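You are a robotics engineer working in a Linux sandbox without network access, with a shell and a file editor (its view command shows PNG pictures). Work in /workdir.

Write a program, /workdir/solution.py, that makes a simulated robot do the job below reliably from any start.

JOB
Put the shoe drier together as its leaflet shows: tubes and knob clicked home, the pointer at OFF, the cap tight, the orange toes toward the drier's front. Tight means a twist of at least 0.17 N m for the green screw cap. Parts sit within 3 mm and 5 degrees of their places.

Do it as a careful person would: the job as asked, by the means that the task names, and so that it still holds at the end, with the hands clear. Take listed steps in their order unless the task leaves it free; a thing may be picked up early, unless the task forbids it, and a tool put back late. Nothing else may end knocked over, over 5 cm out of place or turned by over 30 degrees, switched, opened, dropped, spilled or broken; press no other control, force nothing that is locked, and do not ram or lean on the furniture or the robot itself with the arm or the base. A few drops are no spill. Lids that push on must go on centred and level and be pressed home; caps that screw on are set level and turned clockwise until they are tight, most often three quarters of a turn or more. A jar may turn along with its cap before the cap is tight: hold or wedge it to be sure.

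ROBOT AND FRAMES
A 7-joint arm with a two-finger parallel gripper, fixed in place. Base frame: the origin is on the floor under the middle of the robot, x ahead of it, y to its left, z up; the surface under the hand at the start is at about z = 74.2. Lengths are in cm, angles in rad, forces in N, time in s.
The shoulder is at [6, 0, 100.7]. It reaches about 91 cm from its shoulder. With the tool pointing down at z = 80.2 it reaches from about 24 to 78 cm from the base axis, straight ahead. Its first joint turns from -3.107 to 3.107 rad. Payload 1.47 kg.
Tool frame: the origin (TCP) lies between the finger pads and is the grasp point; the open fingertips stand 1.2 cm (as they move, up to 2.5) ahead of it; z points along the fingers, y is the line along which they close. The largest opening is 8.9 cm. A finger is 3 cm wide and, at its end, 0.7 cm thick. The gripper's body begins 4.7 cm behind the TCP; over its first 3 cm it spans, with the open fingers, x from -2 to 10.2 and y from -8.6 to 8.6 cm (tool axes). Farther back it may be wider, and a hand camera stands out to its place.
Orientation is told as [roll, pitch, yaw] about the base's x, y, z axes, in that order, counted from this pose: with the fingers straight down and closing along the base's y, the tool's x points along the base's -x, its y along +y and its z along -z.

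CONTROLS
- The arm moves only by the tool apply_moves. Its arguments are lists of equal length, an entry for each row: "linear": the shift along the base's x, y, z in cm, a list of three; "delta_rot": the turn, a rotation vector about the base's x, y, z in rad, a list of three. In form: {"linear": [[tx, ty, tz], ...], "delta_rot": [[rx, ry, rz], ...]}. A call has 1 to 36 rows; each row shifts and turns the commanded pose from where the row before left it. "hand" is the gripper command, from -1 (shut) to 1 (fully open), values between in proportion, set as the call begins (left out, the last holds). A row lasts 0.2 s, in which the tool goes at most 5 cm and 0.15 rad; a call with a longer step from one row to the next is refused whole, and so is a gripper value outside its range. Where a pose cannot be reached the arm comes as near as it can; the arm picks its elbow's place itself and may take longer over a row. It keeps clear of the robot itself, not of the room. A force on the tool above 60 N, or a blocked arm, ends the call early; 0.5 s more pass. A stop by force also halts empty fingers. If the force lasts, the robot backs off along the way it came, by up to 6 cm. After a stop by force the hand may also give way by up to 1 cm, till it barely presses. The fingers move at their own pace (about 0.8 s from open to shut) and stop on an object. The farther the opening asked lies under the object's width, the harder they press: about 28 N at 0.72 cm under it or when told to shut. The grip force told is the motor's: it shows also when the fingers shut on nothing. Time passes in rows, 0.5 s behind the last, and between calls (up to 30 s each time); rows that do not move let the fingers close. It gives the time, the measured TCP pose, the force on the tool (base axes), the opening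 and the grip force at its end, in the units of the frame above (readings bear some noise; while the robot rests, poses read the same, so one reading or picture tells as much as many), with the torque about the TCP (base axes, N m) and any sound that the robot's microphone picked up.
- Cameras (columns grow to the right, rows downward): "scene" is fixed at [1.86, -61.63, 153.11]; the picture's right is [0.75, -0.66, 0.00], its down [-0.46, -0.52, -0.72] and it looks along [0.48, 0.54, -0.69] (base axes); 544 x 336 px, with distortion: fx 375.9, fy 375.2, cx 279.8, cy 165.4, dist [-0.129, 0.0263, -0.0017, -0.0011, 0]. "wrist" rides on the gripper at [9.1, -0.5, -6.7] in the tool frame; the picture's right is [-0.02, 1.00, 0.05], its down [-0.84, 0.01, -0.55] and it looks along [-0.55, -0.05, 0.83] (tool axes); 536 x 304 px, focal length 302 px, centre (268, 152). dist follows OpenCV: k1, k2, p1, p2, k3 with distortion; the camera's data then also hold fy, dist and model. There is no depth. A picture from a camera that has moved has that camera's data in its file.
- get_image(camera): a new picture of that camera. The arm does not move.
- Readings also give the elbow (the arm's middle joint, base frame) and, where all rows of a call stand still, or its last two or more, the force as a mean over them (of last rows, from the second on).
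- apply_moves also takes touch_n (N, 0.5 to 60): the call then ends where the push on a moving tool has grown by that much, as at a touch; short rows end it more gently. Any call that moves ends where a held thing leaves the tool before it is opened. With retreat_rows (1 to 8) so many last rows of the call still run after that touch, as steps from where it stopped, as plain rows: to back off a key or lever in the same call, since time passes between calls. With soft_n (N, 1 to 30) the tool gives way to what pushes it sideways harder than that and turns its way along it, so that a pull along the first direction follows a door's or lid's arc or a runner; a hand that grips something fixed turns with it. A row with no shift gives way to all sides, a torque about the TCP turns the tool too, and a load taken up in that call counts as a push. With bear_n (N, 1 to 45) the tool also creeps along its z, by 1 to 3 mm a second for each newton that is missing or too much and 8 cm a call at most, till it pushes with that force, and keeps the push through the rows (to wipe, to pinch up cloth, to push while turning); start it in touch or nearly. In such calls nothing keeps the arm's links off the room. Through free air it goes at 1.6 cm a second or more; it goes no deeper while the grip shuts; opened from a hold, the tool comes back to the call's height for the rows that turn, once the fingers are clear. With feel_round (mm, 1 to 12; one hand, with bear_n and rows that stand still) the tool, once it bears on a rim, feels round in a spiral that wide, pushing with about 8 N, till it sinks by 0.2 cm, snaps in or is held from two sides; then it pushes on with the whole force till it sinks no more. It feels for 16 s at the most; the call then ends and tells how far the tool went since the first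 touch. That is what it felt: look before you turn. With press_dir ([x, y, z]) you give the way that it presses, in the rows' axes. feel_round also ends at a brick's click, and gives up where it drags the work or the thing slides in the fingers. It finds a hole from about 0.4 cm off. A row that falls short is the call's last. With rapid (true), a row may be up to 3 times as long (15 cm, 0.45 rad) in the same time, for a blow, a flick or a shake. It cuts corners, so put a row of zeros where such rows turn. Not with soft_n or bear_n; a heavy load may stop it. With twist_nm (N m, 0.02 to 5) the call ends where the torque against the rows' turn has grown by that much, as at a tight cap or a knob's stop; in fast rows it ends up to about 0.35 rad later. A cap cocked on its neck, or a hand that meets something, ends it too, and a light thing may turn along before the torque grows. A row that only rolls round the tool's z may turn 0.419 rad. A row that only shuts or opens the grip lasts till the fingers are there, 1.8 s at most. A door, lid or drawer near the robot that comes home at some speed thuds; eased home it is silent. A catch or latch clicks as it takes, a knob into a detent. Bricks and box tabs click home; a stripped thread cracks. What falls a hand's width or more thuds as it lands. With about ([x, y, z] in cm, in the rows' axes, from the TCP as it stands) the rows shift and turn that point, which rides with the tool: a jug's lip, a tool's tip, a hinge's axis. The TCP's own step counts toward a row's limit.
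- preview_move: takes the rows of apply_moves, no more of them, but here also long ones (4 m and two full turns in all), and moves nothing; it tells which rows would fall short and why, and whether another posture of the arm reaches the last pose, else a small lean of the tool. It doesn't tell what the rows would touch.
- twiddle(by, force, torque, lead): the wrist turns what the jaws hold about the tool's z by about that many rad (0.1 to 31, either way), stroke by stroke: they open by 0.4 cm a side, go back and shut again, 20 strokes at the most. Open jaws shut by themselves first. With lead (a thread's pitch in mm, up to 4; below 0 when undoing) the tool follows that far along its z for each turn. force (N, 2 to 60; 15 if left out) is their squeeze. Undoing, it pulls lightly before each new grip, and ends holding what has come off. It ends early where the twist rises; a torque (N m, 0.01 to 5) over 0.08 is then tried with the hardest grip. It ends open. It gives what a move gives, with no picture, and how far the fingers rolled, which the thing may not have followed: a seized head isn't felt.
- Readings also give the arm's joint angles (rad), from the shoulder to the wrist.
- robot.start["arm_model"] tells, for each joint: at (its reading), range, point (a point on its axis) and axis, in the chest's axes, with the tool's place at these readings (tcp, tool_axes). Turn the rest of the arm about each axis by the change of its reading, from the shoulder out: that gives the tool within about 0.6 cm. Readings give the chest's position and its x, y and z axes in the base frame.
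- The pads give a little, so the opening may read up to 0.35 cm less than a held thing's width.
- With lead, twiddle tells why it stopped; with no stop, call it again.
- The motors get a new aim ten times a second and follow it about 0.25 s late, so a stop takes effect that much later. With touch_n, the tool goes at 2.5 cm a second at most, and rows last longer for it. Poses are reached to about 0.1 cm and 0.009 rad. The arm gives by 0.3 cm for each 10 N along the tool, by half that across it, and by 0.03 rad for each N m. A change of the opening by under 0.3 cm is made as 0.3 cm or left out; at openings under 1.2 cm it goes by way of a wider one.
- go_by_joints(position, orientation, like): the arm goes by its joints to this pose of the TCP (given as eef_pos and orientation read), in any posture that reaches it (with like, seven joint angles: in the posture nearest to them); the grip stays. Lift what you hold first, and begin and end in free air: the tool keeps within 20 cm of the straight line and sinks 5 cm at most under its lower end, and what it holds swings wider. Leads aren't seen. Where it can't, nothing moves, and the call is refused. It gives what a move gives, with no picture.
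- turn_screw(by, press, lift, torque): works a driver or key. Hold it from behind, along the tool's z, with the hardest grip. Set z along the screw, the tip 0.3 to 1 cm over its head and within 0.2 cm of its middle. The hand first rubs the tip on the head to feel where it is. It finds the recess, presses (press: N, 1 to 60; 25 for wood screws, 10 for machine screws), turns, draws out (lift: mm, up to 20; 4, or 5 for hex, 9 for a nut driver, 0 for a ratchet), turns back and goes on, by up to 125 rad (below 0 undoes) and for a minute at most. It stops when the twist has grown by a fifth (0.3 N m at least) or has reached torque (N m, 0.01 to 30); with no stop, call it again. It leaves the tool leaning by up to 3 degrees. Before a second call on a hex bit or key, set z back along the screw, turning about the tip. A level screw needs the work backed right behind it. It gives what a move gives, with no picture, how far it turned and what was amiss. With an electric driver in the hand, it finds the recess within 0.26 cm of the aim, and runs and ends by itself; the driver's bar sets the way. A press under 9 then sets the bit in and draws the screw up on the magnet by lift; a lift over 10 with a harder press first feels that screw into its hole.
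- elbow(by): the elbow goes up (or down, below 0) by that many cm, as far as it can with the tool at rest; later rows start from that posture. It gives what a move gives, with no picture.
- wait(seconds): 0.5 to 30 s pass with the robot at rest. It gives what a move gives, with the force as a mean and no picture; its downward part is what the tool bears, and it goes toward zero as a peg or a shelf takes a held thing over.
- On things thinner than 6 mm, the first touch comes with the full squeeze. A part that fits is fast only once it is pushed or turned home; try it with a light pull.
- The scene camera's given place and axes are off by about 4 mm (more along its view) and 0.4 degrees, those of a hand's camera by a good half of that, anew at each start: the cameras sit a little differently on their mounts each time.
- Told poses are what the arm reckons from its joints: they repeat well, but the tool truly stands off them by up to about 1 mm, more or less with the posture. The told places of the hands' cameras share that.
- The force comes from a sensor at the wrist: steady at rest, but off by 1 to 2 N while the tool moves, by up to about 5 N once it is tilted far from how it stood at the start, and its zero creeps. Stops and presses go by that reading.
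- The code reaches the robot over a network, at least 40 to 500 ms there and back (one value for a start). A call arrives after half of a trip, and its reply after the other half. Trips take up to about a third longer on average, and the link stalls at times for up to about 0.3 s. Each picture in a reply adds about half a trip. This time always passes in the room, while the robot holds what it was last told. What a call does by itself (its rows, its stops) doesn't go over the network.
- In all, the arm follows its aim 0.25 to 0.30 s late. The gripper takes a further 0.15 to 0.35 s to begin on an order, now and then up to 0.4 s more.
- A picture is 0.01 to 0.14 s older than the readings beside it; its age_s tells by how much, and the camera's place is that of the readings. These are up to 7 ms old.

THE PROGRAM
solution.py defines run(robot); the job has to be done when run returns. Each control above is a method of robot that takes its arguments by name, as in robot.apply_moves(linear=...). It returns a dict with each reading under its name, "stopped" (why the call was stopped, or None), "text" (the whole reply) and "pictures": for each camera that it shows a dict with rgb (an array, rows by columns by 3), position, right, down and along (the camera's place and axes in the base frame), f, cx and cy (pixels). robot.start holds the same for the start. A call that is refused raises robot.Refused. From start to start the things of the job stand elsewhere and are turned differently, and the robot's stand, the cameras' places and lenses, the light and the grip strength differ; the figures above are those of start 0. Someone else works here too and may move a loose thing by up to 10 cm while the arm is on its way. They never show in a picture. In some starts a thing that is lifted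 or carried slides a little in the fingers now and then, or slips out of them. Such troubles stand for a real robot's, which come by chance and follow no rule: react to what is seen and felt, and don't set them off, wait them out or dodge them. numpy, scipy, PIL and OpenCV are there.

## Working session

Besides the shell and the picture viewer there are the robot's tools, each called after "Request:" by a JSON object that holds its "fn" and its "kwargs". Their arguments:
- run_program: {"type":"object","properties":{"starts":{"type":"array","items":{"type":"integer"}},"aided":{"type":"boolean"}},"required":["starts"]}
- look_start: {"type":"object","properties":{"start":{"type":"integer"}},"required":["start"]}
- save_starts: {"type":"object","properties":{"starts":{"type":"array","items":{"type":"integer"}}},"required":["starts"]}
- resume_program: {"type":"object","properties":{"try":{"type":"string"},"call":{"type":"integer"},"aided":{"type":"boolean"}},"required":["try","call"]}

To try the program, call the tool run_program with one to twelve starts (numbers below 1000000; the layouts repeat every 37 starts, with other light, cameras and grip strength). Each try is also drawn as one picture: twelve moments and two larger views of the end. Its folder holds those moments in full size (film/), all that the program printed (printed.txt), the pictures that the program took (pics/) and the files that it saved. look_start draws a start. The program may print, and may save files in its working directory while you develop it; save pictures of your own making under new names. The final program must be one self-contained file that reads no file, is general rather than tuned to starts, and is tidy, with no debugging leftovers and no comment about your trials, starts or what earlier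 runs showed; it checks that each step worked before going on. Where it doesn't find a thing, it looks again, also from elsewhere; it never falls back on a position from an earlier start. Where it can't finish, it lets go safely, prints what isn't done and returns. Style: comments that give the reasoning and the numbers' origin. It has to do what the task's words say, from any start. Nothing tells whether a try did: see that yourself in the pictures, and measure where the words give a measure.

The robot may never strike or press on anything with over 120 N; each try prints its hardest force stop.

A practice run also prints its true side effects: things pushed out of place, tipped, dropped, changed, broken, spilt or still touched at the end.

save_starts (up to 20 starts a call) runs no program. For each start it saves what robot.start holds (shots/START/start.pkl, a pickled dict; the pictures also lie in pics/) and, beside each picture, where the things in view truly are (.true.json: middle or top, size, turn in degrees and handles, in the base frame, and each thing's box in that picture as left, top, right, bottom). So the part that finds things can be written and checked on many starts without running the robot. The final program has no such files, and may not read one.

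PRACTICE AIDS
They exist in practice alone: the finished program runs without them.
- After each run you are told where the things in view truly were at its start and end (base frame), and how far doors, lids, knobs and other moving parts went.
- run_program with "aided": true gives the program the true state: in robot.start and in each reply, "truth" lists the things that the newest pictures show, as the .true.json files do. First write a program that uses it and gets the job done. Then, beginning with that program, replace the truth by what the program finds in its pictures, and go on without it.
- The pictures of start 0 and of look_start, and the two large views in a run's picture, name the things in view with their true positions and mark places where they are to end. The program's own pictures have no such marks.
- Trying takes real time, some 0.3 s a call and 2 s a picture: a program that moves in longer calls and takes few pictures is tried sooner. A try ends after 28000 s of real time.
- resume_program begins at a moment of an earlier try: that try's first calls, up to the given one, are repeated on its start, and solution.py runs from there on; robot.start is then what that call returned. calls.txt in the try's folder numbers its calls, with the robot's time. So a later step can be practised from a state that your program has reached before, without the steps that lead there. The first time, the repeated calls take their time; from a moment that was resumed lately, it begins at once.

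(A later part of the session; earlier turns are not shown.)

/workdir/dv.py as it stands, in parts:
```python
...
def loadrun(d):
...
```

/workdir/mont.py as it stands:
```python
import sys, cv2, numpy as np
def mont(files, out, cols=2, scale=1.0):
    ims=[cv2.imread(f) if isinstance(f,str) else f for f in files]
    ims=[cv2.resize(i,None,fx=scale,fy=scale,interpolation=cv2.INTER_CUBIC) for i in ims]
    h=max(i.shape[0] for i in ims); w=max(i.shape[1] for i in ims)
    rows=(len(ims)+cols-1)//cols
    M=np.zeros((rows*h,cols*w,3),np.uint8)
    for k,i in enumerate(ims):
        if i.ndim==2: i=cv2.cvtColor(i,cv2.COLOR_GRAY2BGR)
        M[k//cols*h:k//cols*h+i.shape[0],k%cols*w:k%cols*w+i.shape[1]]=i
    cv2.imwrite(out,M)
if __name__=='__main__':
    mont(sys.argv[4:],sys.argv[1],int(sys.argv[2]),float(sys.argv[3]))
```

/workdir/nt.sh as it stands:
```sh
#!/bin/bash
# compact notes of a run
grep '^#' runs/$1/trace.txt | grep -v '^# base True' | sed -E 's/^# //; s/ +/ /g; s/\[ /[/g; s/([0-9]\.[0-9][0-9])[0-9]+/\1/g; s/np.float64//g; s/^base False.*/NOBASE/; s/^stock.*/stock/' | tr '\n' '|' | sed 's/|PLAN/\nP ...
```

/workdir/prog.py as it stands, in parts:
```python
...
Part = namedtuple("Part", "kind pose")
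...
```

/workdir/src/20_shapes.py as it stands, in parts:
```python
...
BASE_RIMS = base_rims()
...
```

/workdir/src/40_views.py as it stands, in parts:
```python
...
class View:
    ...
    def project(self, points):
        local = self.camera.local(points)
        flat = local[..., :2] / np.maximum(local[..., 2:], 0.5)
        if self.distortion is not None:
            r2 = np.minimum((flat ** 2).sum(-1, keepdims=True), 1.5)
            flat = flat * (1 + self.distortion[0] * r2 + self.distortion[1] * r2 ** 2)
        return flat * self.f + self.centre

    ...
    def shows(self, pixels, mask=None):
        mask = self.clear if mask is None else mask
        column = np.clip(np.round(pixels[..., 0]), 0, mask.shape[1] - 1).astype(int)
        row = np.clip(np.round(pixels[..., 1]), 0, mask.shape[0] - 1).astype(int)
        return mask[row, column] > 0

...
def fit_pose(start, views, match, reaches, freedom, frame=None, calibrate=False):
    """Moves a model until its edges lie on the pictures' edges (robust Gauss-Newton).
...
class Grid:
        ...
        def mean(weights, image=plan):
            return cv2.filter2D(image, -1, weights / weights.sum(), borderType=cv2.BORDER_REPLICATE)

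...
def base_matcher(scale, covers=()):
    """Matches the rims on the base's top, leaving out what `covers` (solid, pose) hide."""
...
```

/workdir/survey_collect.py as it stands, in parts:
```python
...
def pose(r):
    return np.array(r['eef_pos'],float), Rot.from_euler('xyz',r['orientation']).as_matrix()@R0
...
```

```bash
cd /workdir && cat src/88_hand.py
```

```text
# ---------------------------------------------------------------------------------------------
# Handling one part
# ---------------------------------------------------------------------------------------------

ASIDE = (0.6, 0.0)  # a part set down this far off its seat is sure to stand on the rim
# The seats' chamfers take a part from about 0.15 cm off. Further tries go mostly along the hand's x,
# which the camera sees worst and the fingers do not fix.
TRIES = [(0, 0), (0.17, 0), (-0.17, 0), (0, 0.16), (0, -0.16), (0.34, 0), (-0.34, 0),
         (0.2, 0.16), (-0.2, -0.16), (-0.2, 0.16), (0.2, -0.16)]
HARDEST_PRESS = 50.0  # N; push fits take up to about 42, and the arm stops itself at 60
TIGHT = 0.25          # N m; the job asks for 0.17, and the reading is off by a few hundredths
THREAD_LEAD = 0.048   # cm for each rad


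class Hand:
    """Fetches parts and fits them."""

    def __init__(self, arm, bench):
        self.arm, self.bench = arm, bench
        self.held = None   # a Part, in the tool's frame
        self.grasp = None  # the Grasp, as long as the fingers are round a part

    def in_hand(self):
        return Part(self.held.kind, self.arm.tool @ self.held.pose)

    def travel(self, goal, joints=None):
        arm = self.arm
        joints = any_posture(goal) if joints is None else joints
        if joints is None:
            raise Trouble("the place is out of reach")
        for stop in self.bench.obstacles().route((arm.aim, arm.joints), (goal, joints), arm.opening, self.held):
            arm.swing(*stop)

    def look_at_base(self):
        """A picture by which the base's pose is brought up to date: it is light, and shifts as it is worked on."""
        view, before = self.arm.look(), self.bench.base
        seen = self.bench.refit_base([view], [self.in_hand()] if self.held else [])
        note("base", seen, self.bench.base.t - before.t, self.bench.base.yaw - before.yaw)
        return view

    # ----- Taking and leaving -----

    def inspect(self, part):
        """A fallen part, seen from close by: from afar its two ends look much alike."""
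        arm, bench, middle = self.arm, self.bench, part.pose(part.kind.middle)
        obstacles, views = bench.obstacles(), []
        for poses in zip(*(round_about(middle, middle[2] + height) for height in (12, 18, 24))):
            stops = [(pose, joints) for pose, joints in filter(None, map(within_reach, poses))
                     if arm.would_see(pose, middle) and obstacles.clearance(joints, arm.opening) >= ROOMY]
            if stops:
                self.travel(*stops[0])
                views.append(arm.look())
        bench.loose = [other for other in bench.loose if other is not part]
        score, kind, pose = bench.sight(part.kind.name, middle, views, fallen=True)
        note("inspect", score, len(views), pose and pose.t, pose and pose.R[:, 2], part.pose.t, part.pose.R[:, 2])
        bench.loose.append(Part(kind, pose) if score > LIKELY else part)
        return bench.loose[-1]

    def pick(self, plan, insist):
        """With `insist`, a place just confirmed from above is trusted even if the close look is unclear."""
        arm, bench, kind, grasp = self.arm, self.bench, plan.part.kind, plan.grasp
        self.travel((plan.part.pose @ grasp.hold).backed(grasp.back + 1), plan.pick_joints)
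        arm.open(grasp.opening)
        pose = bench.refit_loose(plan.part, arm.look())
        if pose is None and not insist:
            raise Trouble("it is no longer where it was seen")
        tool = (pose or plan.part.pose) @ grasp.hold
        arm.glide(arm.trimmed(tool.backed(grasp.back)))
        self.grasp = grasp
        if arm.touch(arm.aim.backed(-grasp.back), 6, step=0.4):
            raise Trouble("the fingers met something on their way to it")
        arm.shut()
        note("grip", arm.opening, grasp.width)
        if not -0.5 < arm.opening - grasp.width < 0.9:  # the nozzles' hollow flanks grip wider than they look
            raise Trouble("the fingers did not close on it as planned")
        # The pads centre the part and square it up; only along them does the hand's small error remain.
        self.held = Part(kind, grasp.hold.inverse().shifted(arm.tool.local(tool.t) * [1, 0, 1]))
        bench.loose = [part for part in bench.loose if part is not plan.part]
        arm.glide(arm.aim.raised(grasp.lift), step=1.0)

    def let_go(self):
        """Opens the fingers a little and draws them off what they are round."""
        arm, grasp = self.arm, self.grasp
        self.held = self.grasp = None
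        if arm.opening < grasp.opening - 0.3:
            arm.open(max(arm.opening, grasp.width) + RELEASE)
        arm.glide(arm.aim.backed(grasp.back), step=1.0)

    def stand(self, goal):
        """Stands the held part on the mat."""
        arm, kind = self.arm, self.held.kind
        self.travel(goal.raised(2) @ self.held.pose.inverse())
        if not arm.touch(arm.aim.raised(-3), 3, step=0.2):
            raise Trouble("the mat was not felt under it")
        self.bench.loose.append(Part(kind, goal))
        self.let_go()

    def set_aside(self):
        """Draws the held part out of wherever it is, and stands it on a free place."""
        arm, bench, hold = self.arm, self.bench, self.held.pose.inverse()
        arm.move(arm.aim.raised(5), step=1.0)
        obstacles, options = bench.obstacles(), []
        for cost, goal, drop in standing_goals(bench, arm.tool.t)(self.grasp):
            tool = goal @ hold
            way = obstacles.corridor([tool.raised(drop), tool, tool.backed(self.grasp.back)], arm.opening + RELEASE)
            if way:
                options.append((cost + way[0], goal))
        if not options:
            raise Trouble("there is no free place to put it")
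        self.stand(min(options, key=lambda option: option[0])[1])

    # ----- Setting a part into its seat. `mouth` is its pose there, in the base's frame. -----

    def over(self, mouth, height, offset=(0.0, 0.0)):
        """The tool's pose that holds the part this high over the mouth, shifted along the hand's x and y."""
        tool = (self.bench.base @ mouth).raised(height) @ self.held.pose.inverse()
        return tool.shifted(offset[0] * np.cross(UP, tool.R[:, 1]) + offset[1] * tool.R[:, 1])

    def depth(self, mouth):
        return (self.bench.base @ mouth).t[2] - self.in_hand().pose.t[2]

    def gauge(self, mouth):
        """Measures how the part sits in the fingers, since it may have slid or swivelled on the way.

        The slanting camera cannot tell a slide along the fingers from a shift across them, so the part
        is first lowered onto its seat's rim, which gives its height.
        """
        arm, kind = self.arm, self.held.kind
        if arm.touch(arm.trimmed(self.over(mouth, 0.5, ASIDE)), 3, step=0.25):
            arm.glide(arm.aim.raised(0.5))
        view = self.look_at_base()
        if not arm.touch(arm.aim.raised(-1.5), 2.5, step=0.1):
            raise Trouble("the rim of its seat was not felt")
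        note("touch", -self.depth(mouth))
        felt = view.tool @ arm.tool.inverse() @ self.in_hand().pose.raised(self.depth(mouth))
        arm.glide(arm.aim.raised(0.7))
        # A wide search finds a swivelled part but may be misled by shadows; the better fit counts.
        freedom = (0.1, 0.06, 0.01, 0.003, 0.01 if kind.round else 0.02, 0.003)
        fits = [fit_pose(felt, [view], part_matcher(kind, count=400), reaches, freedom, view.tool.backed(-1))
                for reaches in ((2, 2, 1.5), (12, 8, 5, 3, 2, 1.5))]
        fit = max(fits, key=lambda f: f.support)
        note("held", [round(f.support, 2) for f in fits], (fit.pose.t - felt.t) @ view.tool.R, rot_vector(fit.pose.R @ felt.R.T) @ view.tool.R)
        pose = with_pointer(kind, fit.pose if fit.support > 0.6 else felt, [view])
        self.held = Part(kind, view.tool.inverse() @ pose)

    def sink(self, mouth, depth):
        """Lowers the part as far as it goes lightly, and tells whether that is this deep."""
        arm = self.arm
        for _ in range(3):
            arm.touch(arm.aim.raised(self.depth(mouth) - depth - 0.5), 6, step=0.2)
            note("sink", self.depth(mouth), depth, (self.in_hand().pose.t - (self.bench.base @ mouth).t) @ arm.tool.R)
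            if self.depth(mouth) > max(depth - 0.2, 0.6 * depth):
                return True
            if self.depth(mouth) < 0.07:
                return False
            arm.lean(10)  # it has caught on the chamfer or rubs in the hole: let that guide it
            arm.lean(10)
        return False

    def insert(self, step, goal):
        arm, bench = self.arm, self.bench
        mouth = Pose(bench.base.R.T @ goal.R, bench.seat(step, step.mouth).t)
        high = self.over(mouth, 3.0, ASIDE)
        self.travel(high if any_posture(high) is not None else self.over(mouth, HOVER))
        for tries in (TRIES[:3], TRIES):
            self.look_at_base()
            self.gauge(mouth)
            arm.glide(arm.trimmed(self.over(mouth, 0.5)), still=2)
            arm.tare()
            self.look_at_base()
            starts = [arm.trimmed(self.over(mouth, 0.3, offset)) for offset in tries]
            for start in starts:
                arm.glide(start)
                if self.sink(mouth, (step.mouth - step.stop) * bench.scale):
                    return
                arm.glide(arm.aim.raised(start.t[2] + 0.2 - arm.aim.t[2]), step=0.5)
            arm.glide(arm.trimmed(self.over(mouth, HOVER, ASIDE)))
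        raise Trouble("it does not go into its seat")

    # ----- Making it fast -----

    def snapped(self):
        """A catch snaps as it takes, and pops if it comes off again."""
        return [sound for sound in self.arm.sounds if sound in ("snap", "pop")][-1:] == ["snap"]

    def touch_top(self, part):
        """Sets the shut fingers on a fitted part, and tells how far it stands proud of its home."""
        arm, bench = self.arm, self.bench
        tool, joints = pressing_pose(bench.base(part.pose.t) + part.kind.height * UP, bench.obstacles(but=part), arm.aim)
        self.travel(tool.raised(HOVER), joints)
        arm.shut()
        arm.tare()
        if not arm.touch(arm.trimmed(tool.raised(-0.6)), 3, step=0.15):
            raise Trouble("it is not felt in its seat")
        note("top", arm.tool.t[2] - tool.t[2])
        return arm.tool.t[2] - tool.t[2]

    def press(self, part):
        """Pushes on the part's top, harder and harder, until it snaps in."""
        arm = self.arm
        self.touch_top(part)
        clear = arm.aim.raised(HOVER)
        for _ in range(24):
            if self.snapped() or arm.force[2] > HARDEST_PRESS - 2:
                break
            arm.lean(HARDEST_PRESS)
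        note("pressed", arm.force, arm.sounds)
        arm.glide(clear, step=0.5)
        if not self.snapped():
            raise Trouble("it did not click home")

    def straddle(self, part, tips):
        """Brings the upright, open fingers round a fitted round part, their tips this high over its foot.

        Gives how far the hand can turn from there, clockwise (below 0) and the other way.
        """
        arm, bench, kind = self.arm, self.bench, part.kind
        width = 2 * kind.sections[0, 1]
        obstacles, axis = bench.obstacles(but=part), bench.base(part.pose.t)
        tool = Pose(rot_z(math.atan2(-arm.aim.R[0, 1], arm.aim.R[1, 1])) @ TOOL_DOWN, axis).raised(tips + tip_ahead(width))
        self.grasp = Grasp(0, None, 0, width, width + RELEASE, kind.height - tips + 1.5, 0)
        arm.open(width + RELEASE)
        arm.glide(arm.trimmed(tool.raised(arm.tool.t[2] - tool.t[2])))
        if arm.touch(arm.trimmed(tool), 6, step=0.4):
            raise Trouble("the fingers met something on their way to it")

        def free(turn):  # the last joint turns against the hand's yaw
            joints = arm.joints - turn * np.eye(7)[6]
            inward = abs(joints[6]) < max(1.7, abs(arm.joints[6]))
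            return inward and obstacles.clearance(joints, width + RELEASE) > 0.1

        return [max(itertools.takewhile(free, sign * np.arange(0.1, 4.7, 0.1)), key=abs, default=0.0) for sign in (-1, 1)]

    def point_knob(self, part):
        """Checks the pointer while the knob still sits loose on its shaft, and turns it to OFF."""
        arm, bench = self.arm, self.bench
        for _ in range(4):
            view = self.look_at_base()
            off = pointer_turn(part.kind, bench.base @ part.pose, [view])
            note("pointer", off and np.degrees(off))
            if off is None:
                raise Trouble("its pointer is not to be seen")
            if abs(off) < math.radians(2):
                return
            self.straddle(part, 0.65)
            arm.shut()
            arm.glide(arm.aim.turned(-off * UP, arm.aim.t), turn=0.05)
            self.let_go()
        raise Trouble("its pointer does not stay at OFF")

    def screw(self, part):
        """Screws the cap down stroke by stroke, and tightens it."""
        arm = self.arm
        clockwise, back = self.straddle(part, 1.2)
        stroke = min(back - clockwise, 3.0)
        if stroke < 0.5:
            raise Trouble("there is no room to turn it")
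        start = arm.aim.turned(max(0.0, clockwise + stroke) * UP, arm.aim.t)
        for _ in range(math.ceil(20 / stroke)):  # the thread is less than two turns long
            arm.glide(start, still=2)
            arm.tare()
            arm.shut()
            arm.lean(7)
            end = arm.aim.turned(-stroke * UP, arm.aim.t).raised(-THREAD_LEAD * stroke)
            if arm.move(end, turn=0.1, twist_nm=0.1) and self.tighten():
                break
            arm.open(self.grasp.opening)
        else:
            raise Trouble("it does not get tight")
        self.let_go()
        proud = self.touch_top(part)
        arm.glide(arm.aim.raised(HOVER))
        if proud > 0.28:
            raise Trouble("it is tight but not down")

    def tighten(self):
        """Turns on in small steps, as a stopped stroke springs back. Pushing down keeps the base from turning along."""
        arm, twists = self.arm, []
        for _ in range(3):
            arm.lean(14)
        while len(twists) < 14 and min(twists[-2:], default=0) < TIGHT:
            arm.glide(arm.aim.turned(-0.04 * UP, arm.tool.t), still=2)
            twists.append(arm.twist)
        note("twists", np.array(twists))
        return np.mean(twists[-2:]) > 0.2  # pads that slip short of TIGHT have still done enough
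```

```bash
cd /workdir; cat dv.py; ls runs; ls runs/010_start2 runs/010_start2/pics | head -40
```

```text
from prog import *
import pickle,glob,time,json,sys
from mont import mont
np.set_printoptions(precision=3,suppress=True,linewidth=200)
def overlay(v,pts,size=440,pad=15,txt='',cols=((0,255,255),(255,0,255),(0,255,0))):
    if not isinstance(pts,list): pts=[pts]
    U=[v.project(p) for p in pts]; u=np.concatenate(U).clip(0,[535,303]); lo=np.maximum(u.min(0).astype(int)-pad,0); hi=u.max(0).astype(int)+pad
    im=v.raw[lo[1]:hi[1],lo[0]:hi[0],::-1]; z=size/max(im.shape)
    im=cv2.resize(im,None,fx=z,fy=z,interpolation=cv2.INTER_CUBIC)
    for u,c in zip(U,cols):
        for q in (u-lo+.5)*z-.5: cv2.circle(im,(int(q[0]*16),int(q[1]*16)),12,c,-1,cv2.LINE_AA,4)
    cv2.putText(im,txt,(3,14),0,.5,(0,0,255),1)
    return im
def load(f):
    L=pickle.load(open(f,'rb')); lens=Lens(); e,R,t,k=pickle.load(open(f[:-7]+'cal.pkl','rb')); lens.error=e
    V=[View(p,lens,tool_pose(r),r['gripper_width']) for _,p,r,_ in L]
    balance(V,Pose(R,t),k)
    T={}
    for l in L:
        for x in l[3]: T[x['name'],tuple(x['centre'])]=x
    return V,lens,Pose(R,t),k,list(T.values())
NAMES={'cedar scent block':'cedar','air filter':'filter','black timer knob':'knob','green screw cap':'cap','short air tube':'short tube','long air tube':'long tube','blue glove nozzle':'blue nozzle','orange shoe nozzle':'orange nozzle'}
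def truepose(t,k):
    R=rot_z(np.radians(t['yaw'])); c=np.r_[t['centre'][:2],t['foot_top_z'][0]]
    if 'orange' in t['name']: c+=R@[0,1.25*k,0]
    return Pose(R,c)
class Rec: pass
def loadrun(d):
    L=pickle.load(open(f'runs/{d}/log.pkl','rb')); lens=Lens(); e=[l['lens'] for l in L if l['lens']][-1]; lens.error,lens.gain=e; out=[]
    k=[l['base'][2] for l in L if l['base']][-1]; K={n:Kind(n,k) for n in SECTIONS}
    for i,l in enumerate(L):
        r=Rec(); p=dict(l['pic']); p['rgb']=cv2.imdecode(p['rgb'],1); r.i=i; r.n=l['n']; r.k=k; r.K=K; r.reading=l['reading']; r.truth=l['truth']
        r.v=View(p,Lens()) if p['rgb'].shape[0]==336 else View(p,lens,camera_pose(p)@camera_pose(L[0]['pic']).inverse()@tool_pose(L[0]['reading']),l['reading']['gripper_width'])
        r.held=l['held'] and Part(K[l['held'][0]],Pose(*l['held'][1:])); r.base=l['base'] and Pose(*l['base'][:2]); r.parts=[Part(K[n],Pose(R,t)) for n,R,t in l['parts'] or []]
        out.append(r)
    return out
002_start1
004_start9
005_start9
006_start9
007_start0
007_start13
007_start19
007_start2
007_start21
007_start24
007_start3
007_start34
007_start4
007_start5
007_start6
007_start8
008_start13
008_start2
008_start21
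008_start24
009_start13
009_start2
009_start21
009_start24
010_start13
010_start2
010_start21
010_start6
runs/010_start2:
calls.txt
film
film.png
log.pkl
pics
printed.txt
solution.py
trace.txt

runs/010_start2/pics:
000_scene.json
000_scene.png
000_wrist.json
000_wrist.png
001_wrist.json
001_wrist.png
002_scene.json
002_scene.png
004_wrist.json
004_wrist.png
007_wrist.json
007_wrist.png
009_wrist.json
009_wrist.png
011_wrist.json
011_wrist.png
014_wrist.json
014_wrist.png
016_wrist.json
016_wrist.png
019_wrist.json
019_wrist.png
021_wrist.json
021_wrist.png
023_wrist.json
023_wrist.png
026_wrist.json
026_wrist.png
028_wrist.json
```

```bash
cd /workdir && ./nt.sh 010_start2; echo; ./nt.sh 010_start6
```

```text
stock
PLAN cedar True 0.23 0.00 0.00|refit cedar 0.86 [-0.06 0.02 0. ]|grip 2.44 2.43|touch 0.09|held [(0.97), (0.97)] [-0.06 -0.00 0.00] [0.00 -0.01 0. ]|sink 2.06 2.08 [-0.09 0.04 2.06]|seated 0.91
PLAN filter True 1.59 0.00 0.00|refit filter 0.86 [0.09 0.09 0. ]|grip 1.12 1.00|touch -0.00|held [(0.87), (0.57)] [0.03 -0.03 -0.00] [0.00 0.01 -0. ]|sink 3.78 3.78 [0.12 -0.03 3.78]|seated 0.28
PLAN knob True 2.33 0.00 0.00|refit knob 0.92 [0.12 0.07 0. ]|grip 2.92 2.87|touch 0.06|held [(1.0), (1.0)] [-0.03 -0.01 0. ] [0. -0.00 0. ]|sink 0.91 0.85 [0.03 0.01 0.91]|seated 0.84|pointer -0.33|top 0.10|pressed [-6.02 -6.04 34.16] ['snap']
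PLAN cap True 0.09 0.00 0.00|refit cap 0.90 [0.00 0.18 0. ]|grip 4.04 4.03|touch 1.27|held [(0.34), (0.59)] [-0.85 -0.04 -0.00] [0. -0.02 -0. ]|sink 0.74 0.30 [0.05 0.01 0.74 ]|seated 0.85|twists [0.12 0.14 0.15 0.17 0.18 0.19 0.15 0.55 0.51]|top -0.00
PLAN short tube True 0.34 0.00 0.00|refit short tube 0.78 [-0.04 0.03 0. ]|grip 2.48 2.45|touch -0.02|held [(0.83), (0.86)] [0.00 0.02 0.00] [-0.00 0.00 0. ]|sink 2.12 2.12 [0.04 0.05 2.12 ]|seated 0.74|top 0.13|pressed [-2.05 -3.32 15.79] ['snap']
PLAN short tube True 1.02 0.52 -7.50|refit short tube 0.82 [-0.06 0.07 0. ]|grip 2.48 2.45|touch 0.01|held [(0.87), (0.81)] [-0.05 -0.02 0.00] [0.00 -0.00 -0. ]|sink 0.12 2.12 [0.06 -0.10 0.11]|sink 0.10 2.12 [0.06 -0.10 0.10]|sink 0.14 2.12 [0.05 -0.07 0.14]|sink 0.02 2.12 [0.21 -0.16 0.00]|sink 0.07 2.12 [-0.11 -0.09 0.09]|sink 0.09 2.12 [-0.10 -0.10 0.10]|sink 0.11 2.12 [-0.08 -0.09 0.12]|touch -0.00|held [(0.95), (0.91)] [-0.00 0. 0. ] [0. -0.00 -0. ]|sink 2.13 2.12 [0.25 -0.01 2.11]|seated 0.57|top 0.15|pressed [-4.59 -4.06 19.07] ['snap']
PLAN long tube True 0.06 0.00 0.00|refit long tube 0.71 [0.03 0.02 -0. ]|grip 2.48 2.45|NOBASE|NOBASE|touch 0.03|held [(0.76), (0.35)] [-0.03 -0.05 0. ] [0.00 -0.00 -0. ]|NOBASE|sink 2.15 2.12 [-0.07 -0.07 2.15]|NOBASE|seated 0.53|top 0.16|pressed [-2.47 -3.14 17.43] ['snap']
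PLAN long tube True 0.24 0.00 0.00|refit long tube 0.69 [0.03 0.01 -0. ]|grip 2.48 2.45|NOBASE|NOBASE|touch 0.01|held [(0.92), (0.93)] [0.00 -0.04 -0. ] [0.00 -0.00 -0. ]|NOBASE|sink 2.15 2.12 [-0.00 -0.02 2.15]|NOBASE|seated 0.48|top 0.17|pressed [-5.67 -4.13 20.1 ] ['snap']
PLAN blue nozzle True 0.28 0.00 0.00|refit blue nozzle 0.90 [0.10 0.06 0. ]|grip 1.76 1.42|NOBASE|NOBASE|touch 0.11|held [(0.8), (0.83)] [-0.00 -0.02 0. ] [0. -0.00 0.00]|NOBASE|sink 1.51 1.51 [0.18 -0.02 1.51]|NOBASE|seated 0.83
PLAN blue nozzle True 0.29 0.00 0.00|refit blue nozzle 0.93 [0.04 0.02 0. ]|grip 1.76 1.42|NOBASE|NOBASE|touch 0.08|held [(0.93), (0.91)] [0.03 -0.01 0. ] [-0.00 0.00 0.00]|NOBASE|sink 1.53 1.51 [-0.02 -0.00 1.53]|NOBASE|seated 0.91
PLAN orange nozzle True 0.29 0.00 0.00|refit orange nozzle 0.83 [-0.09 0.12 0. ]|grip 4.28 4.21|NOBASE|NOBASE|touch 0.14|held [(0.8), (0.85)] [0.04 0.07 0.01] [-0.00 -0.02 0.00]|NOBASE|sink 1.52 1.51 [0.06 -0.08 1.52]|NOBASE|seated 0.83
PLAN orange nozzle True 0.65 0.00 0.00|refit orange nozzle 0.92 [0.07 0.03 0. ]|grip 4.24 4.21|NOBASE|NOBASE|touch 0.13|held [(0.8), (0.83)] [-0.08 -0.04 -0.00] [0. 0.00 -0. ]|NOBASE|sink 0.19 1.51 [0.03 0.03 0.19]|sink 1.50 1.51 [0.03 0.01 1.50]|NOBASE|seated 0.80|TROUBLE the drier's base is not to be seen|TROUBLE the drier's base is not to be seen|nozzle 0.86|nozzle 0.87|nozzle 0.90|nozzle 0.83|stock|TROUBLE the drier's base is not to be seen|TROUBLE the drier's base is not to be seen|TROUBLE the drier's base is not to be seen|TROUBLE the drier's base is not to be seen|cpu 100.09|

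REFUSED go_by_joints it found no way there; nothing moved {'position': [-28.26, 50.05, 111.52], 'orientation': [0.0, 0.64, -0.97], 'like': [2.17, -0.01, 0.0, 1.90, -0.00, 0.60, 0.01]}|REFUSED go_by_joints it found no way there; nothing moved {'position': [-15.06, 37.08, 112.39], 'orientation': [0.0, 0.44, -1.06], 'like': [2.09, -0.51, 0.0, 2.23, -0.00, 0.97, 0.01]}|stock
PLAN cedar False 2.52 1.04 -15.00|refit cedar 0.94 [-0.11 -0.01 0. ]|grip 2.45 2.43
PLAN cedar True 0.22 0.00 0.00|refit cedar 0.94 [0.04 0.00 0. ]|grip 2.42 2.43|touch 0.00|held [(1.0), (0.99)] [-0.01 -0.00 0.01 ] [0. -0.02 0. ]|sink 2.06 2.08 [-0.05 0.01 2.06]|seated 0.95
PLAN filter True 1.40 0.00 0.00|refit filter 0.82 [-0.05 -0.04 0. ]|grip 1.15 1.00|touch -0.06|held [(0.94), (0.94)] [-0.13 -0.01 0. ] [-0.00 -0.03 -0.00]|sink 3.75 3.78 [-0.09 0.03 3.75]|seated 0.51
PLAN knob True 2.14 0.00 0.00|refit knob 0.86 [-0.07 -0.05 0. ]|grip 2.90 2.88|touch 0.06|held [(1.0), (1.0)] [-0.02 -0.00 -0.01] [0. -0.01 0. ]|sink 0.89 0.85 [-0.08 0.00 0.88]|seated 0.84|pointer 1.94|top 0.11|pressed [-6.05 -4.68 36.11] ['snap']
PLAN cap True 0.16 0.00 0.00|refit cap 0.62 [-0.07 0.05 0. ]|grip 3.99 4.03|touch 1.25|held [(0.47), (0.63)] [-0.74 -0.15 -0.00] [0.00 -0.01 -0. ]|sink -0.12 0.30 [-0.08 0.05 -0.12]|sink -0.14 0.30 [0.16 0.04 -0.14 ]|sink 0.78 0.30 [-0.21 -0.01 0.78]|seated 0.71|TROUBLE it does not get tight|REFUSED go_by_joints it found no way there; nothing moved {'position': [-28.28, 50.04, 111.52], 'orientation': [-5.55e-17, 0.64, -0.97], 'like': [2.17, -0.01, 0.0, 1.90, -0.00, 0.60, 0.01]}|REFUSED go_by_joints it found no way there; nothing moved {'position': [-15.07, 37.07, 112.39], 'orientation': [-1.11e-16, 0.44, -1.06], 'like': [2.09, -0.51, 0.0, 2.23, -0.00, 0.97, 0.01]}|stock|TROUBLE the part slipped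 out of the fingers|REFUSED go_by_joints it found no way there; nothing moved {'position': [-28.27, 50.05, 111.52], 'orientation': [0.0, 0.64, -0.97], 'like': [2.17, -0.01, 0.0, 1.90, -0.00, 0.60, 0.01]}|REFUSED go_by_joints it found no way there; nothing moved {'position': [-15.06, 37.08, 112.39], 'orientation': [0.0, 0.44, -1.06], 'like': [2.09, -0.51, 0.0, 2.23, -0.00, 0.97, 0.01]}|stock|TROUBLE the part slipped out of the fingers|REFUSED go_by_joints it found no way there; nothing moved {'position': [-28.25, 50.06, 111.52], 'orientation': [1.11e-16, 0.64, -0.97], 'like': [2.17, -0.01, 0.0, 1.90, -0.00, 0.60, 0.01]}|REFUSED go_by_joints it found no way there; nothing moved {'position': [-15.05, 37.09, 112.39], 'orientation': [-1.11e-16, 0.44, -1.06], 'like': [2.08, -0.51, 0.0, 2.23, -0.00, 0.97, 0.01]}|stock|TROUBLE the part slipped out of the fingers|REFUSED go_by_joints it found no way there; nothing moved {'position': [-28.28, 50.04, 111.52], 'orientation': [0.0, 0.64, -0.97], 'like': [2.17, -0.01, 0.0, 1.90, -0.00, 0.60, 0.01]}|REFUSED go_by_joints it found no way there; nothing moved {'position': [-15.07, 37.08, 112.39], 'orientation': [1.11e-16, 0.44, -1.06], 'like': [2.09, -0.51, 0.0, 2.23, -0.00, 0.97, 0.01]}|stock|TROUBLE it does not get tight|REFUSED go_by_joints it found no way there; nothing moved {'position': [-28.27, 50.05, 111.52], 'orientation': [5.55e-17, 0.64, -0.97], 'like': [2.17, -0.01, 0.0, 1.90, -0.00, 0.60, 0.01]}|REFUSED go_by_joints it found no way there; nothing moved {'position': [-15.06, 37.08, 112.39], 'orientation': [0.0, 0.44, -1.06], 'like': [2.09, -0.51, 0.0, 2.23, -0.00, 0.97, 0.01]}|stock|TROUBLE it does not get tight|cpu 750.19|
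```

View /workdir/runs/010_start2/film.png

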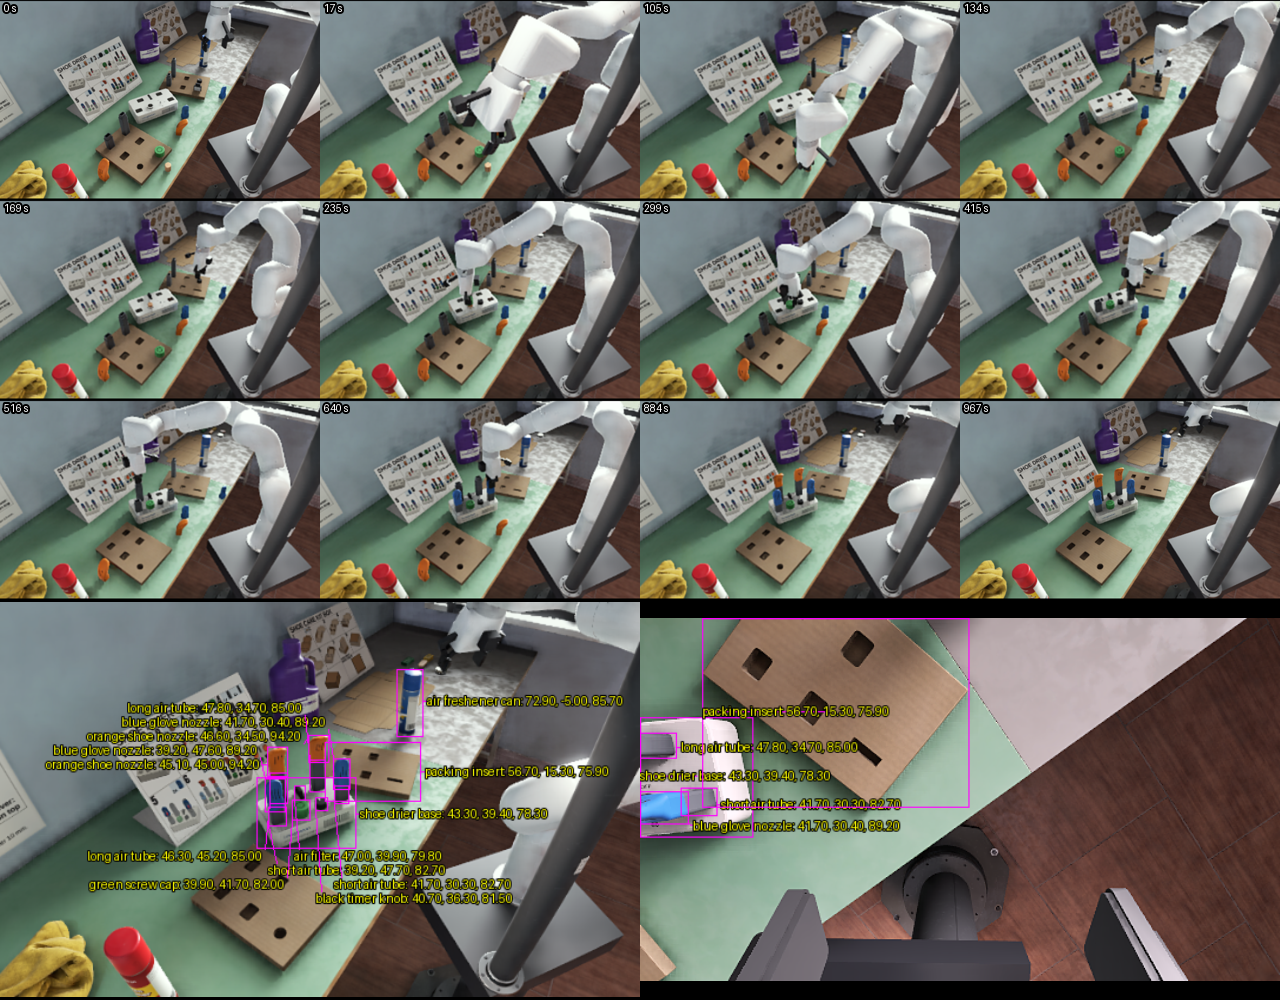

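```bash
cd /workdir && cat mont.py; cat > t10.py <<'E'
from dv import *
d=sys.argv[1]
R=loadrun(d)
ims=[]
for r in R:
    if r.base is None or r.v.tool is None: continue
    covers=list(r.parts)+([Part(r.held.kind,r.v.tool@r.held.pose)] if r.held else [])
    if r.v.shows(r.v.project(r.base(BASE_RIMS[0]*r.k))).mean()<0.15: continue
    fit=fit_pose(r.base,[r.v],base_matcher(r.k,covers),(6,4,2,1.5),(0.5,0.5,0,0,0,0.03))
    T=[t for t in r.truth or [] if 'base' in t['name'] or 'drier' in t['name']]
    print(r.i,r.n,r.held and r.held.kind.name,'sup %.2f n %d'%(fit.support,fit.count),(fit.pose.t-r.base.t)[:2],fit.spread[[0,1,5]], T and (np.array(T[0]['centre'][:2])-r.base.t[:2], round(T[0]['yaw']-np.degrees(r.base.yaw),2)))
E
python3 t10.py 010_start2 | head -75
```

```text
import sys, cv2, numpy as np
def mont(files, out, cols=2, scale=1.0):
    ims=[cv2.imread(f) if isinstance(f,str) else f for f in files]
    ims=[cv2.resize(i,None,fx=scale,fy=scale,interpolation=cv2.INTER_CUBIC) for i in ims]
    h=max(i.shape[0] for i in ims); w=max(i.shape[1] for i in ims)
    rows=(len(ims)+cols-1)//cols
    M=np.zeros((rows*h,cols*w,3),np.uint8)
    for k,i in enumerate(ims):
        if i.ndim==2: i=cv2.cvtColor(i,cv2.COLOR_GRAY2BGR)
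        M[k//cols*h:k//cols*h+i.shape[0],k%cols*w:k%cols*w+i.shape[1]]=i
    cv2.imwrite(out,M)
if __name__=='__main__':
    mont(sys.argv[4:],sys.argv[1],int(sys.argv[2]),float(sys.argv[3]))
22 50 cedar sup 0.97 n 176 [-0.027 -0.012] [0.01  0.009 0.001] (array([0.085, 0.053]), np.float64(0.0))
23 52 cedar sup 0.86 n 133 [0.034 0.003] [0.009 0.009 0.001] (array([0.112, 0.065]), np.float64(-0.05))
24 56 cedar sup 0.88 n 154 [-0.038 -0.014] [0.008 0.009 0.001] (array([0.078, 0.062]), np.float64(-0.06))
25 61 None sup 0.89 n 140 [ 0.011 -0.011] [0.009 0.009 0.001] (array([0.116, 0.076]), np.float64(-0.01))
27 73 filter sup 0.92 n 181 [0.064 0.078] [0.01  0.013 0.001] (array([0.105, 0.087]), np.float64(-0.05))
28 75 filter sup 0.96 n 165 [0.032 0.003] [0.01  0.011 0.001] (array([0.041, 0.009]), np.float64(-0.03))
29 79 filter sup 0.98 n 174 [-0.001 -0.012] [0.009 0.01  0.001] (array([0.01 , 0.006]), np.float64(0.09))
30 84 None sup 0.94 n 153 [0.03  0.001] [0.009 0.01  0.001] (array([0.011, 0.018]), np.float64(0.03))
32 96 knob sup 0.88 n 169 [-0.004 -0.026] [0.006 0.007 0.001] (array([-0.019,  0.017]), np.float64(-0.02))
33 98 knob sup 0.89 n 157 [0.003 0.011] [0.007 0.007 0.001] (array([-0.015,  0.044]), np.float64(0.01))
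34 102 knob sup 0.91 n 158 [-0.009  0.019] [0.006 0.007 0.001] (array([-0.017,  0.033]), np.float64(0.02))
35 107 None sup 0.88 n 168 [ 0.025 -0.033] [0.006 0.006 0.001] (array([-0.008,  0.013]), np.float64(0.01))
36 108 None sup 0.88 n 168 [0.002 0.004] [0.006 0.006 0.001] (array([-0.033,  0.046]), np.float64(0.03))
38 134 cap sup 0.95 n 135 [-0.077  0.069] [0.008 0.009 0.001] (array([-0.035,  0.042]), np.float64(0.02))
39 137 cap sup 0.99 n 133 [0.018 0.019] [0.008 0.008 0.001] (array([ 0.042, -0.028]), np.float64(-0.1))
40 141 cap sup 0.70 n 95 [ 0.045 -0.024] [0.022 0.012 0.003] (array([ 0.024, -0.046]), np.float64(-0.1))
41 146 None sup 0.96 n 134 [-0.07  -0.003] [0.009 0.009 0.001] (array([-0.021, -0.023]), np.float64(-0.52))
43 196 short tube sup 1.00 n 53 [-0.007  0.021] [0.034 0.019 0.004] (array([ 0.049, -0.019]), np.float64(-0.15))
44 198 short tube sup 1.00 n 30 [-0.04  -0.018] [0.112 0.061 0.018] (array([ 0.056, -0.04 ]), np.float64(-0.03))
45 202 short tube sup 0.98 n 43 [0.014 0.004] [0.03  0.017 0.005] (array([ 0.096, -0.022]), np.float64(0.07))
46 207 None sup 0.96 n 49 [ 0.045 -0.046] [0.021 0.029 0.003] (array([ 0.082, -0.027]), np.float64(0.07))
48 228 short tube sup 1.00 n 63 [ 0.025 -0.082] [0.018 0.017 0.002] (array([0.037, 0.019]), np.float64(-0.13))
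49 230 short tube sup 1.00 n 30 [ 0.002 -0.058] [0.09  0.085 0.018] (array([0.012, 0.101]), np.float64(-0.01))
50 234 short tube sup 1.00 n 41 [-0.017  0.033] [0.031 0.017 0.005] (array([0.01 , 0.159]), np.float64(-0.21))
51 261 short tube sup 1.00 n 42 [ 0.007 -0.005] [0.028 0.018 0.004] (array([0.027, 0.126]), np.float64(-0.08))
52 263 short tube sup 1.00 n 29 [-0.002  0.045] [0.088 0.084 0.017] (array([0.02 , 0.131]), np.float64(-0.04))
53 267 short tube sup 1.00 n 42 [ 0.031 -0.023] [0.03  0.017 0.005] (array([0.022, 0.087]), np.float64(-0.13))
54 272 None sup 1.00 n 32 [-0.015 -0.014] [0.089 0.085 0.018] (array([-0.009,  0.11 ]), np.float64(0.08))
56 292 long tube sup 1.00 n 13 [-0.003  0.083] [0.136 0.082 0.025] (array([0.005, 0.124]), np.float64(-0.19))
57 294 long tube sup 0.00 n 0 [0. 0.] [0.5  0.5  0.03] (array([0.005, 0.124]), np.float64(-0.19))
58 298 long tube sup 1.00 n 2 [-0.006  0.042] [0.495 0.153 0.029] (array([0.005, 0.124]), np.float64(-0.19))
59 303 None sup 0.00 n 0 [0. 0.] [0.5  0.5  0.03] (array([0.005, 0.124]), np.float64(-0.19))
61 324 long tube sup 1.00 n 13 [-0.014  0.041] [0.138 0.115 0.024] (array([0.005, 0.124]), np.float64(-0.19))
62 326 long tube sup 0.00 n 0 [0. 0.] [0.5  0.5  0.03] (array([0.005, 0.124]), np.float64(-0.19))
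63 330 long tube sup 0.31 n 8 [ 0.145 -0.57 ] [0.24  0.05  0.024] (array([0.005, 0.124]), np.float64(-0.19))
64 335 None sup 0.00 n 0 [0. 0.] [0.5  0.5  0.03] (array([0.005, 0.124]), np.float64(-0.19))
66 357 blue nozzle sup 0.00 n 0 [0. 0.] [0.5  0.5  0.03] (array([0.005, 0.124]), np.float64(-0.19))
67 359 blue nozzle sup 0.00 n 0 [0. 0.] [0.5  0.5  0.03] (array([0.005, 0.124]), np.float64(-0.19))
68 363 blue nozzle sup 0.00 n 0 [0. 0.] [0.5  0.5  0.03] (array([0.005, 0.124]), np.float64(-0.19))
69 368 None sup 0.00 n 0 [0. 0.] [0.5  0.5  0.03] (array([0.005, 0.124]), np.float64(-0.19))
70 372 None sup 0.00 n 0 [0. 0.] [0.5  0.5  0.03] (array([0.005, 0.124]), np.float64(-0.19))
71 379 blue nozzle sup 0.00 n 0 [0. 0.] [0.5  0.5  0.03] (array([0.005, 0.124]), np.float64(-0.19))
72 381 blue nozzle sup 0.00 n 0 [0. 0.] [0.5  0.5  0.03] (array([0.005, 0.124]), np.float64(-0.19))
73 385 blue nozzle sup 0.00 n 0 [0. 0.] [0.5  0.5  0.03] (array([0.005, 0.124]), np.float64(-0.19))
74 390 None sup 0.00 n 0 [0. 0.] [0.5  0.5  0.03] (array([0.005, 0.124]), np.float64(-0.19))
76 402 orange nozzle sup 0.00 n 0 [0. 0.] [0.5  0.5  0.03] (array([0.005, 0.124]), np.float64(-0.19))
77 404 orange nozzle sup 0.38 n 3 [0.089 0.47 ] [0.398 0.083 0.021] (array([0.005, 0.124]), np.float64(-0.19))
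78 408 orange nozzle sup 0.00 n 0 [0. 0.] [0.5  0.5  0.03] (array([0.005, 0.124]), np.float64(-0.19))
79 413 None sup 0.00 n 0 [0. 0.] [0.5  0.5  0.03] (array([0.005, 0.124]), np.float64(-0.19))
81 426 orange nozzle sup 0.00 n 0 [0. 0.] [0.5  0.5  0.03] (array([0.005, 0.124]), np.float64(-0.19))
82 428 orange nozzle sup 0.00 n 0 [0. 0.] [0.5  0.5  0.03] (array([0.005, 0.124]), np.float64(-0.19))
83 432 orange nozzle sup 0.00 n 0 [0. 0.] [0.5  0.5  0.03] (array([0.005, 0.124]), np.float64(-0.19))
84 440 None sup 0.00 n 0 [0. 0.] [0.5  0.5  0.03] (array([0.005, 0.124]), np.float64(-0.19))
85 444 None sup 0.00 n 0 [0. 0.] [0.5  0.5  0.03] (array([0.005, 0.124]), np.float64(-0.19))
86 446 None sup 0.00 n 0 [0. 0.] [0.5  0.5  0.03] (array([0.005, 0.124]), np.float64(-0.19))
87 448 None sup 0.00 n 0 [0. 0.] [0.5  0.5  0.03] (array([0.005, 0.124]), np.float64(-0.19))
88 450 None sup 0.00 n 0 [0. 0.] [0.5  0.5  0.03] (array([0.005, 0.124]), np.float64(-0.19))
91 457 None sup 0.00 n 0 [0. 0.] [0.5  0.5  0.03] (array([0.005, 0.124]), np.float64(-0.19))
92 459 None sup 0.00 n 0 [0. 0.] [0.5  0.5  0.03] (array([0.005, 0.124]), np.float64(-0.19))
96 467 None sup 0.00 n 0 [0. 0.] [0.5  0.5  0.03] (array([0.005, 0.124]), np.float64(-0.19))
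97 469 None sup 0.00 n 0 [0. 0.] [0.5  0.5  0.03] (array([0.005, 0.124]), np.float64(-0.19))
98 471 None sup 0.00 n 0 [0. 0.] [0.5  0.5  0.03] (array([0.005, 0.124]), np.float64(-0.19))
100 475 None sup 0.00 n 0 [0. 0.] [0.5  0.5  0.03] (array([0.005, 0.124]), np.float64(-0.19))
101 477 None sup 0.00 n 0 [0. 0.] [0.5  0.5  0.03] (array([0.005, 0.124]), np.float64(-0.19))
102 479 None sup 0.00 n 0 [0. 0.] [0.5  0.5  0.03] (array([0.005, 0.124]), np.float64(-0.19))
106 488 None sup 0.00 n 0 [0. 0.] [0.5  0.5  0.03] (array([0.005, 0.124]), np.float64(-0.19))
107 490 None sup 0.00 n 0 [0. 0.] [0.5  0.5  0.03] (array([0.005, 0.124]), np.float64(-0.19))
111 498 None sup 0.00 n 0 [0. 0.] [0.5  0.5  0.03] (array([0.005, 0.124]), np.float64(-0.19))
112 500 None sup 0.00 n 0 [0. 0.] [0.5  0.5  0.03] (array([0.005, 0.124]), np.float64(-0.19))
113 502 None sup 0.00 n 0 [0. 0.] [0.5  0.5  0.03] (array([0.005, 0.124]), np.float64(-0.19))
115 506 None sup 0.00 n 0 [0. 0.] [0.5  0.5  0.03] (array([0.005, 0.124]), np.float64(-0.19))
116 508 None sup 0.00 n 0 [0. 0.] [0.5  0.5  0.03] (array([0.005, 0.124]), np.float64(-0.19))
117 510 None sup 0.00 n 0 [0. 0.] [0.5  0.5  0.03] (array([0.005, 0.124]), np.float64(-0.19))
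118 512 None sup 0.00 n 0 [0. 0.] [0.5  0.5  0.03] (array([0.005, 0.124]), np.float64(-0.19))
119 515 None sup 0.00 n 0 [0. 0.] [0.5  0.5  0.03] (array([-0.014,  0.059]), np.float64(0.39))Exception ignored on flushing sys.stdout:
BrokenPipeError: [Errno 32] Broken pipe
```

```bash
cd /workdir && cat > t11.py <<'E'
from dv import *
R=loadrun(sys.argv[1])
ims=[]
for i in map(int,sys.argv[2:]):
    im=R[i].v.raw[...,::-1].copy(); cv2.putText(im,str(i),(3,16),0,.6,(0,0,255),2); ims.append(im)
mont(ims,'v/a.png',3,1.0)
E
python3 t11.py 010_start2 38 39 48 50 56 58 66 68 76 78 81 86
```

```text
(no output)
```

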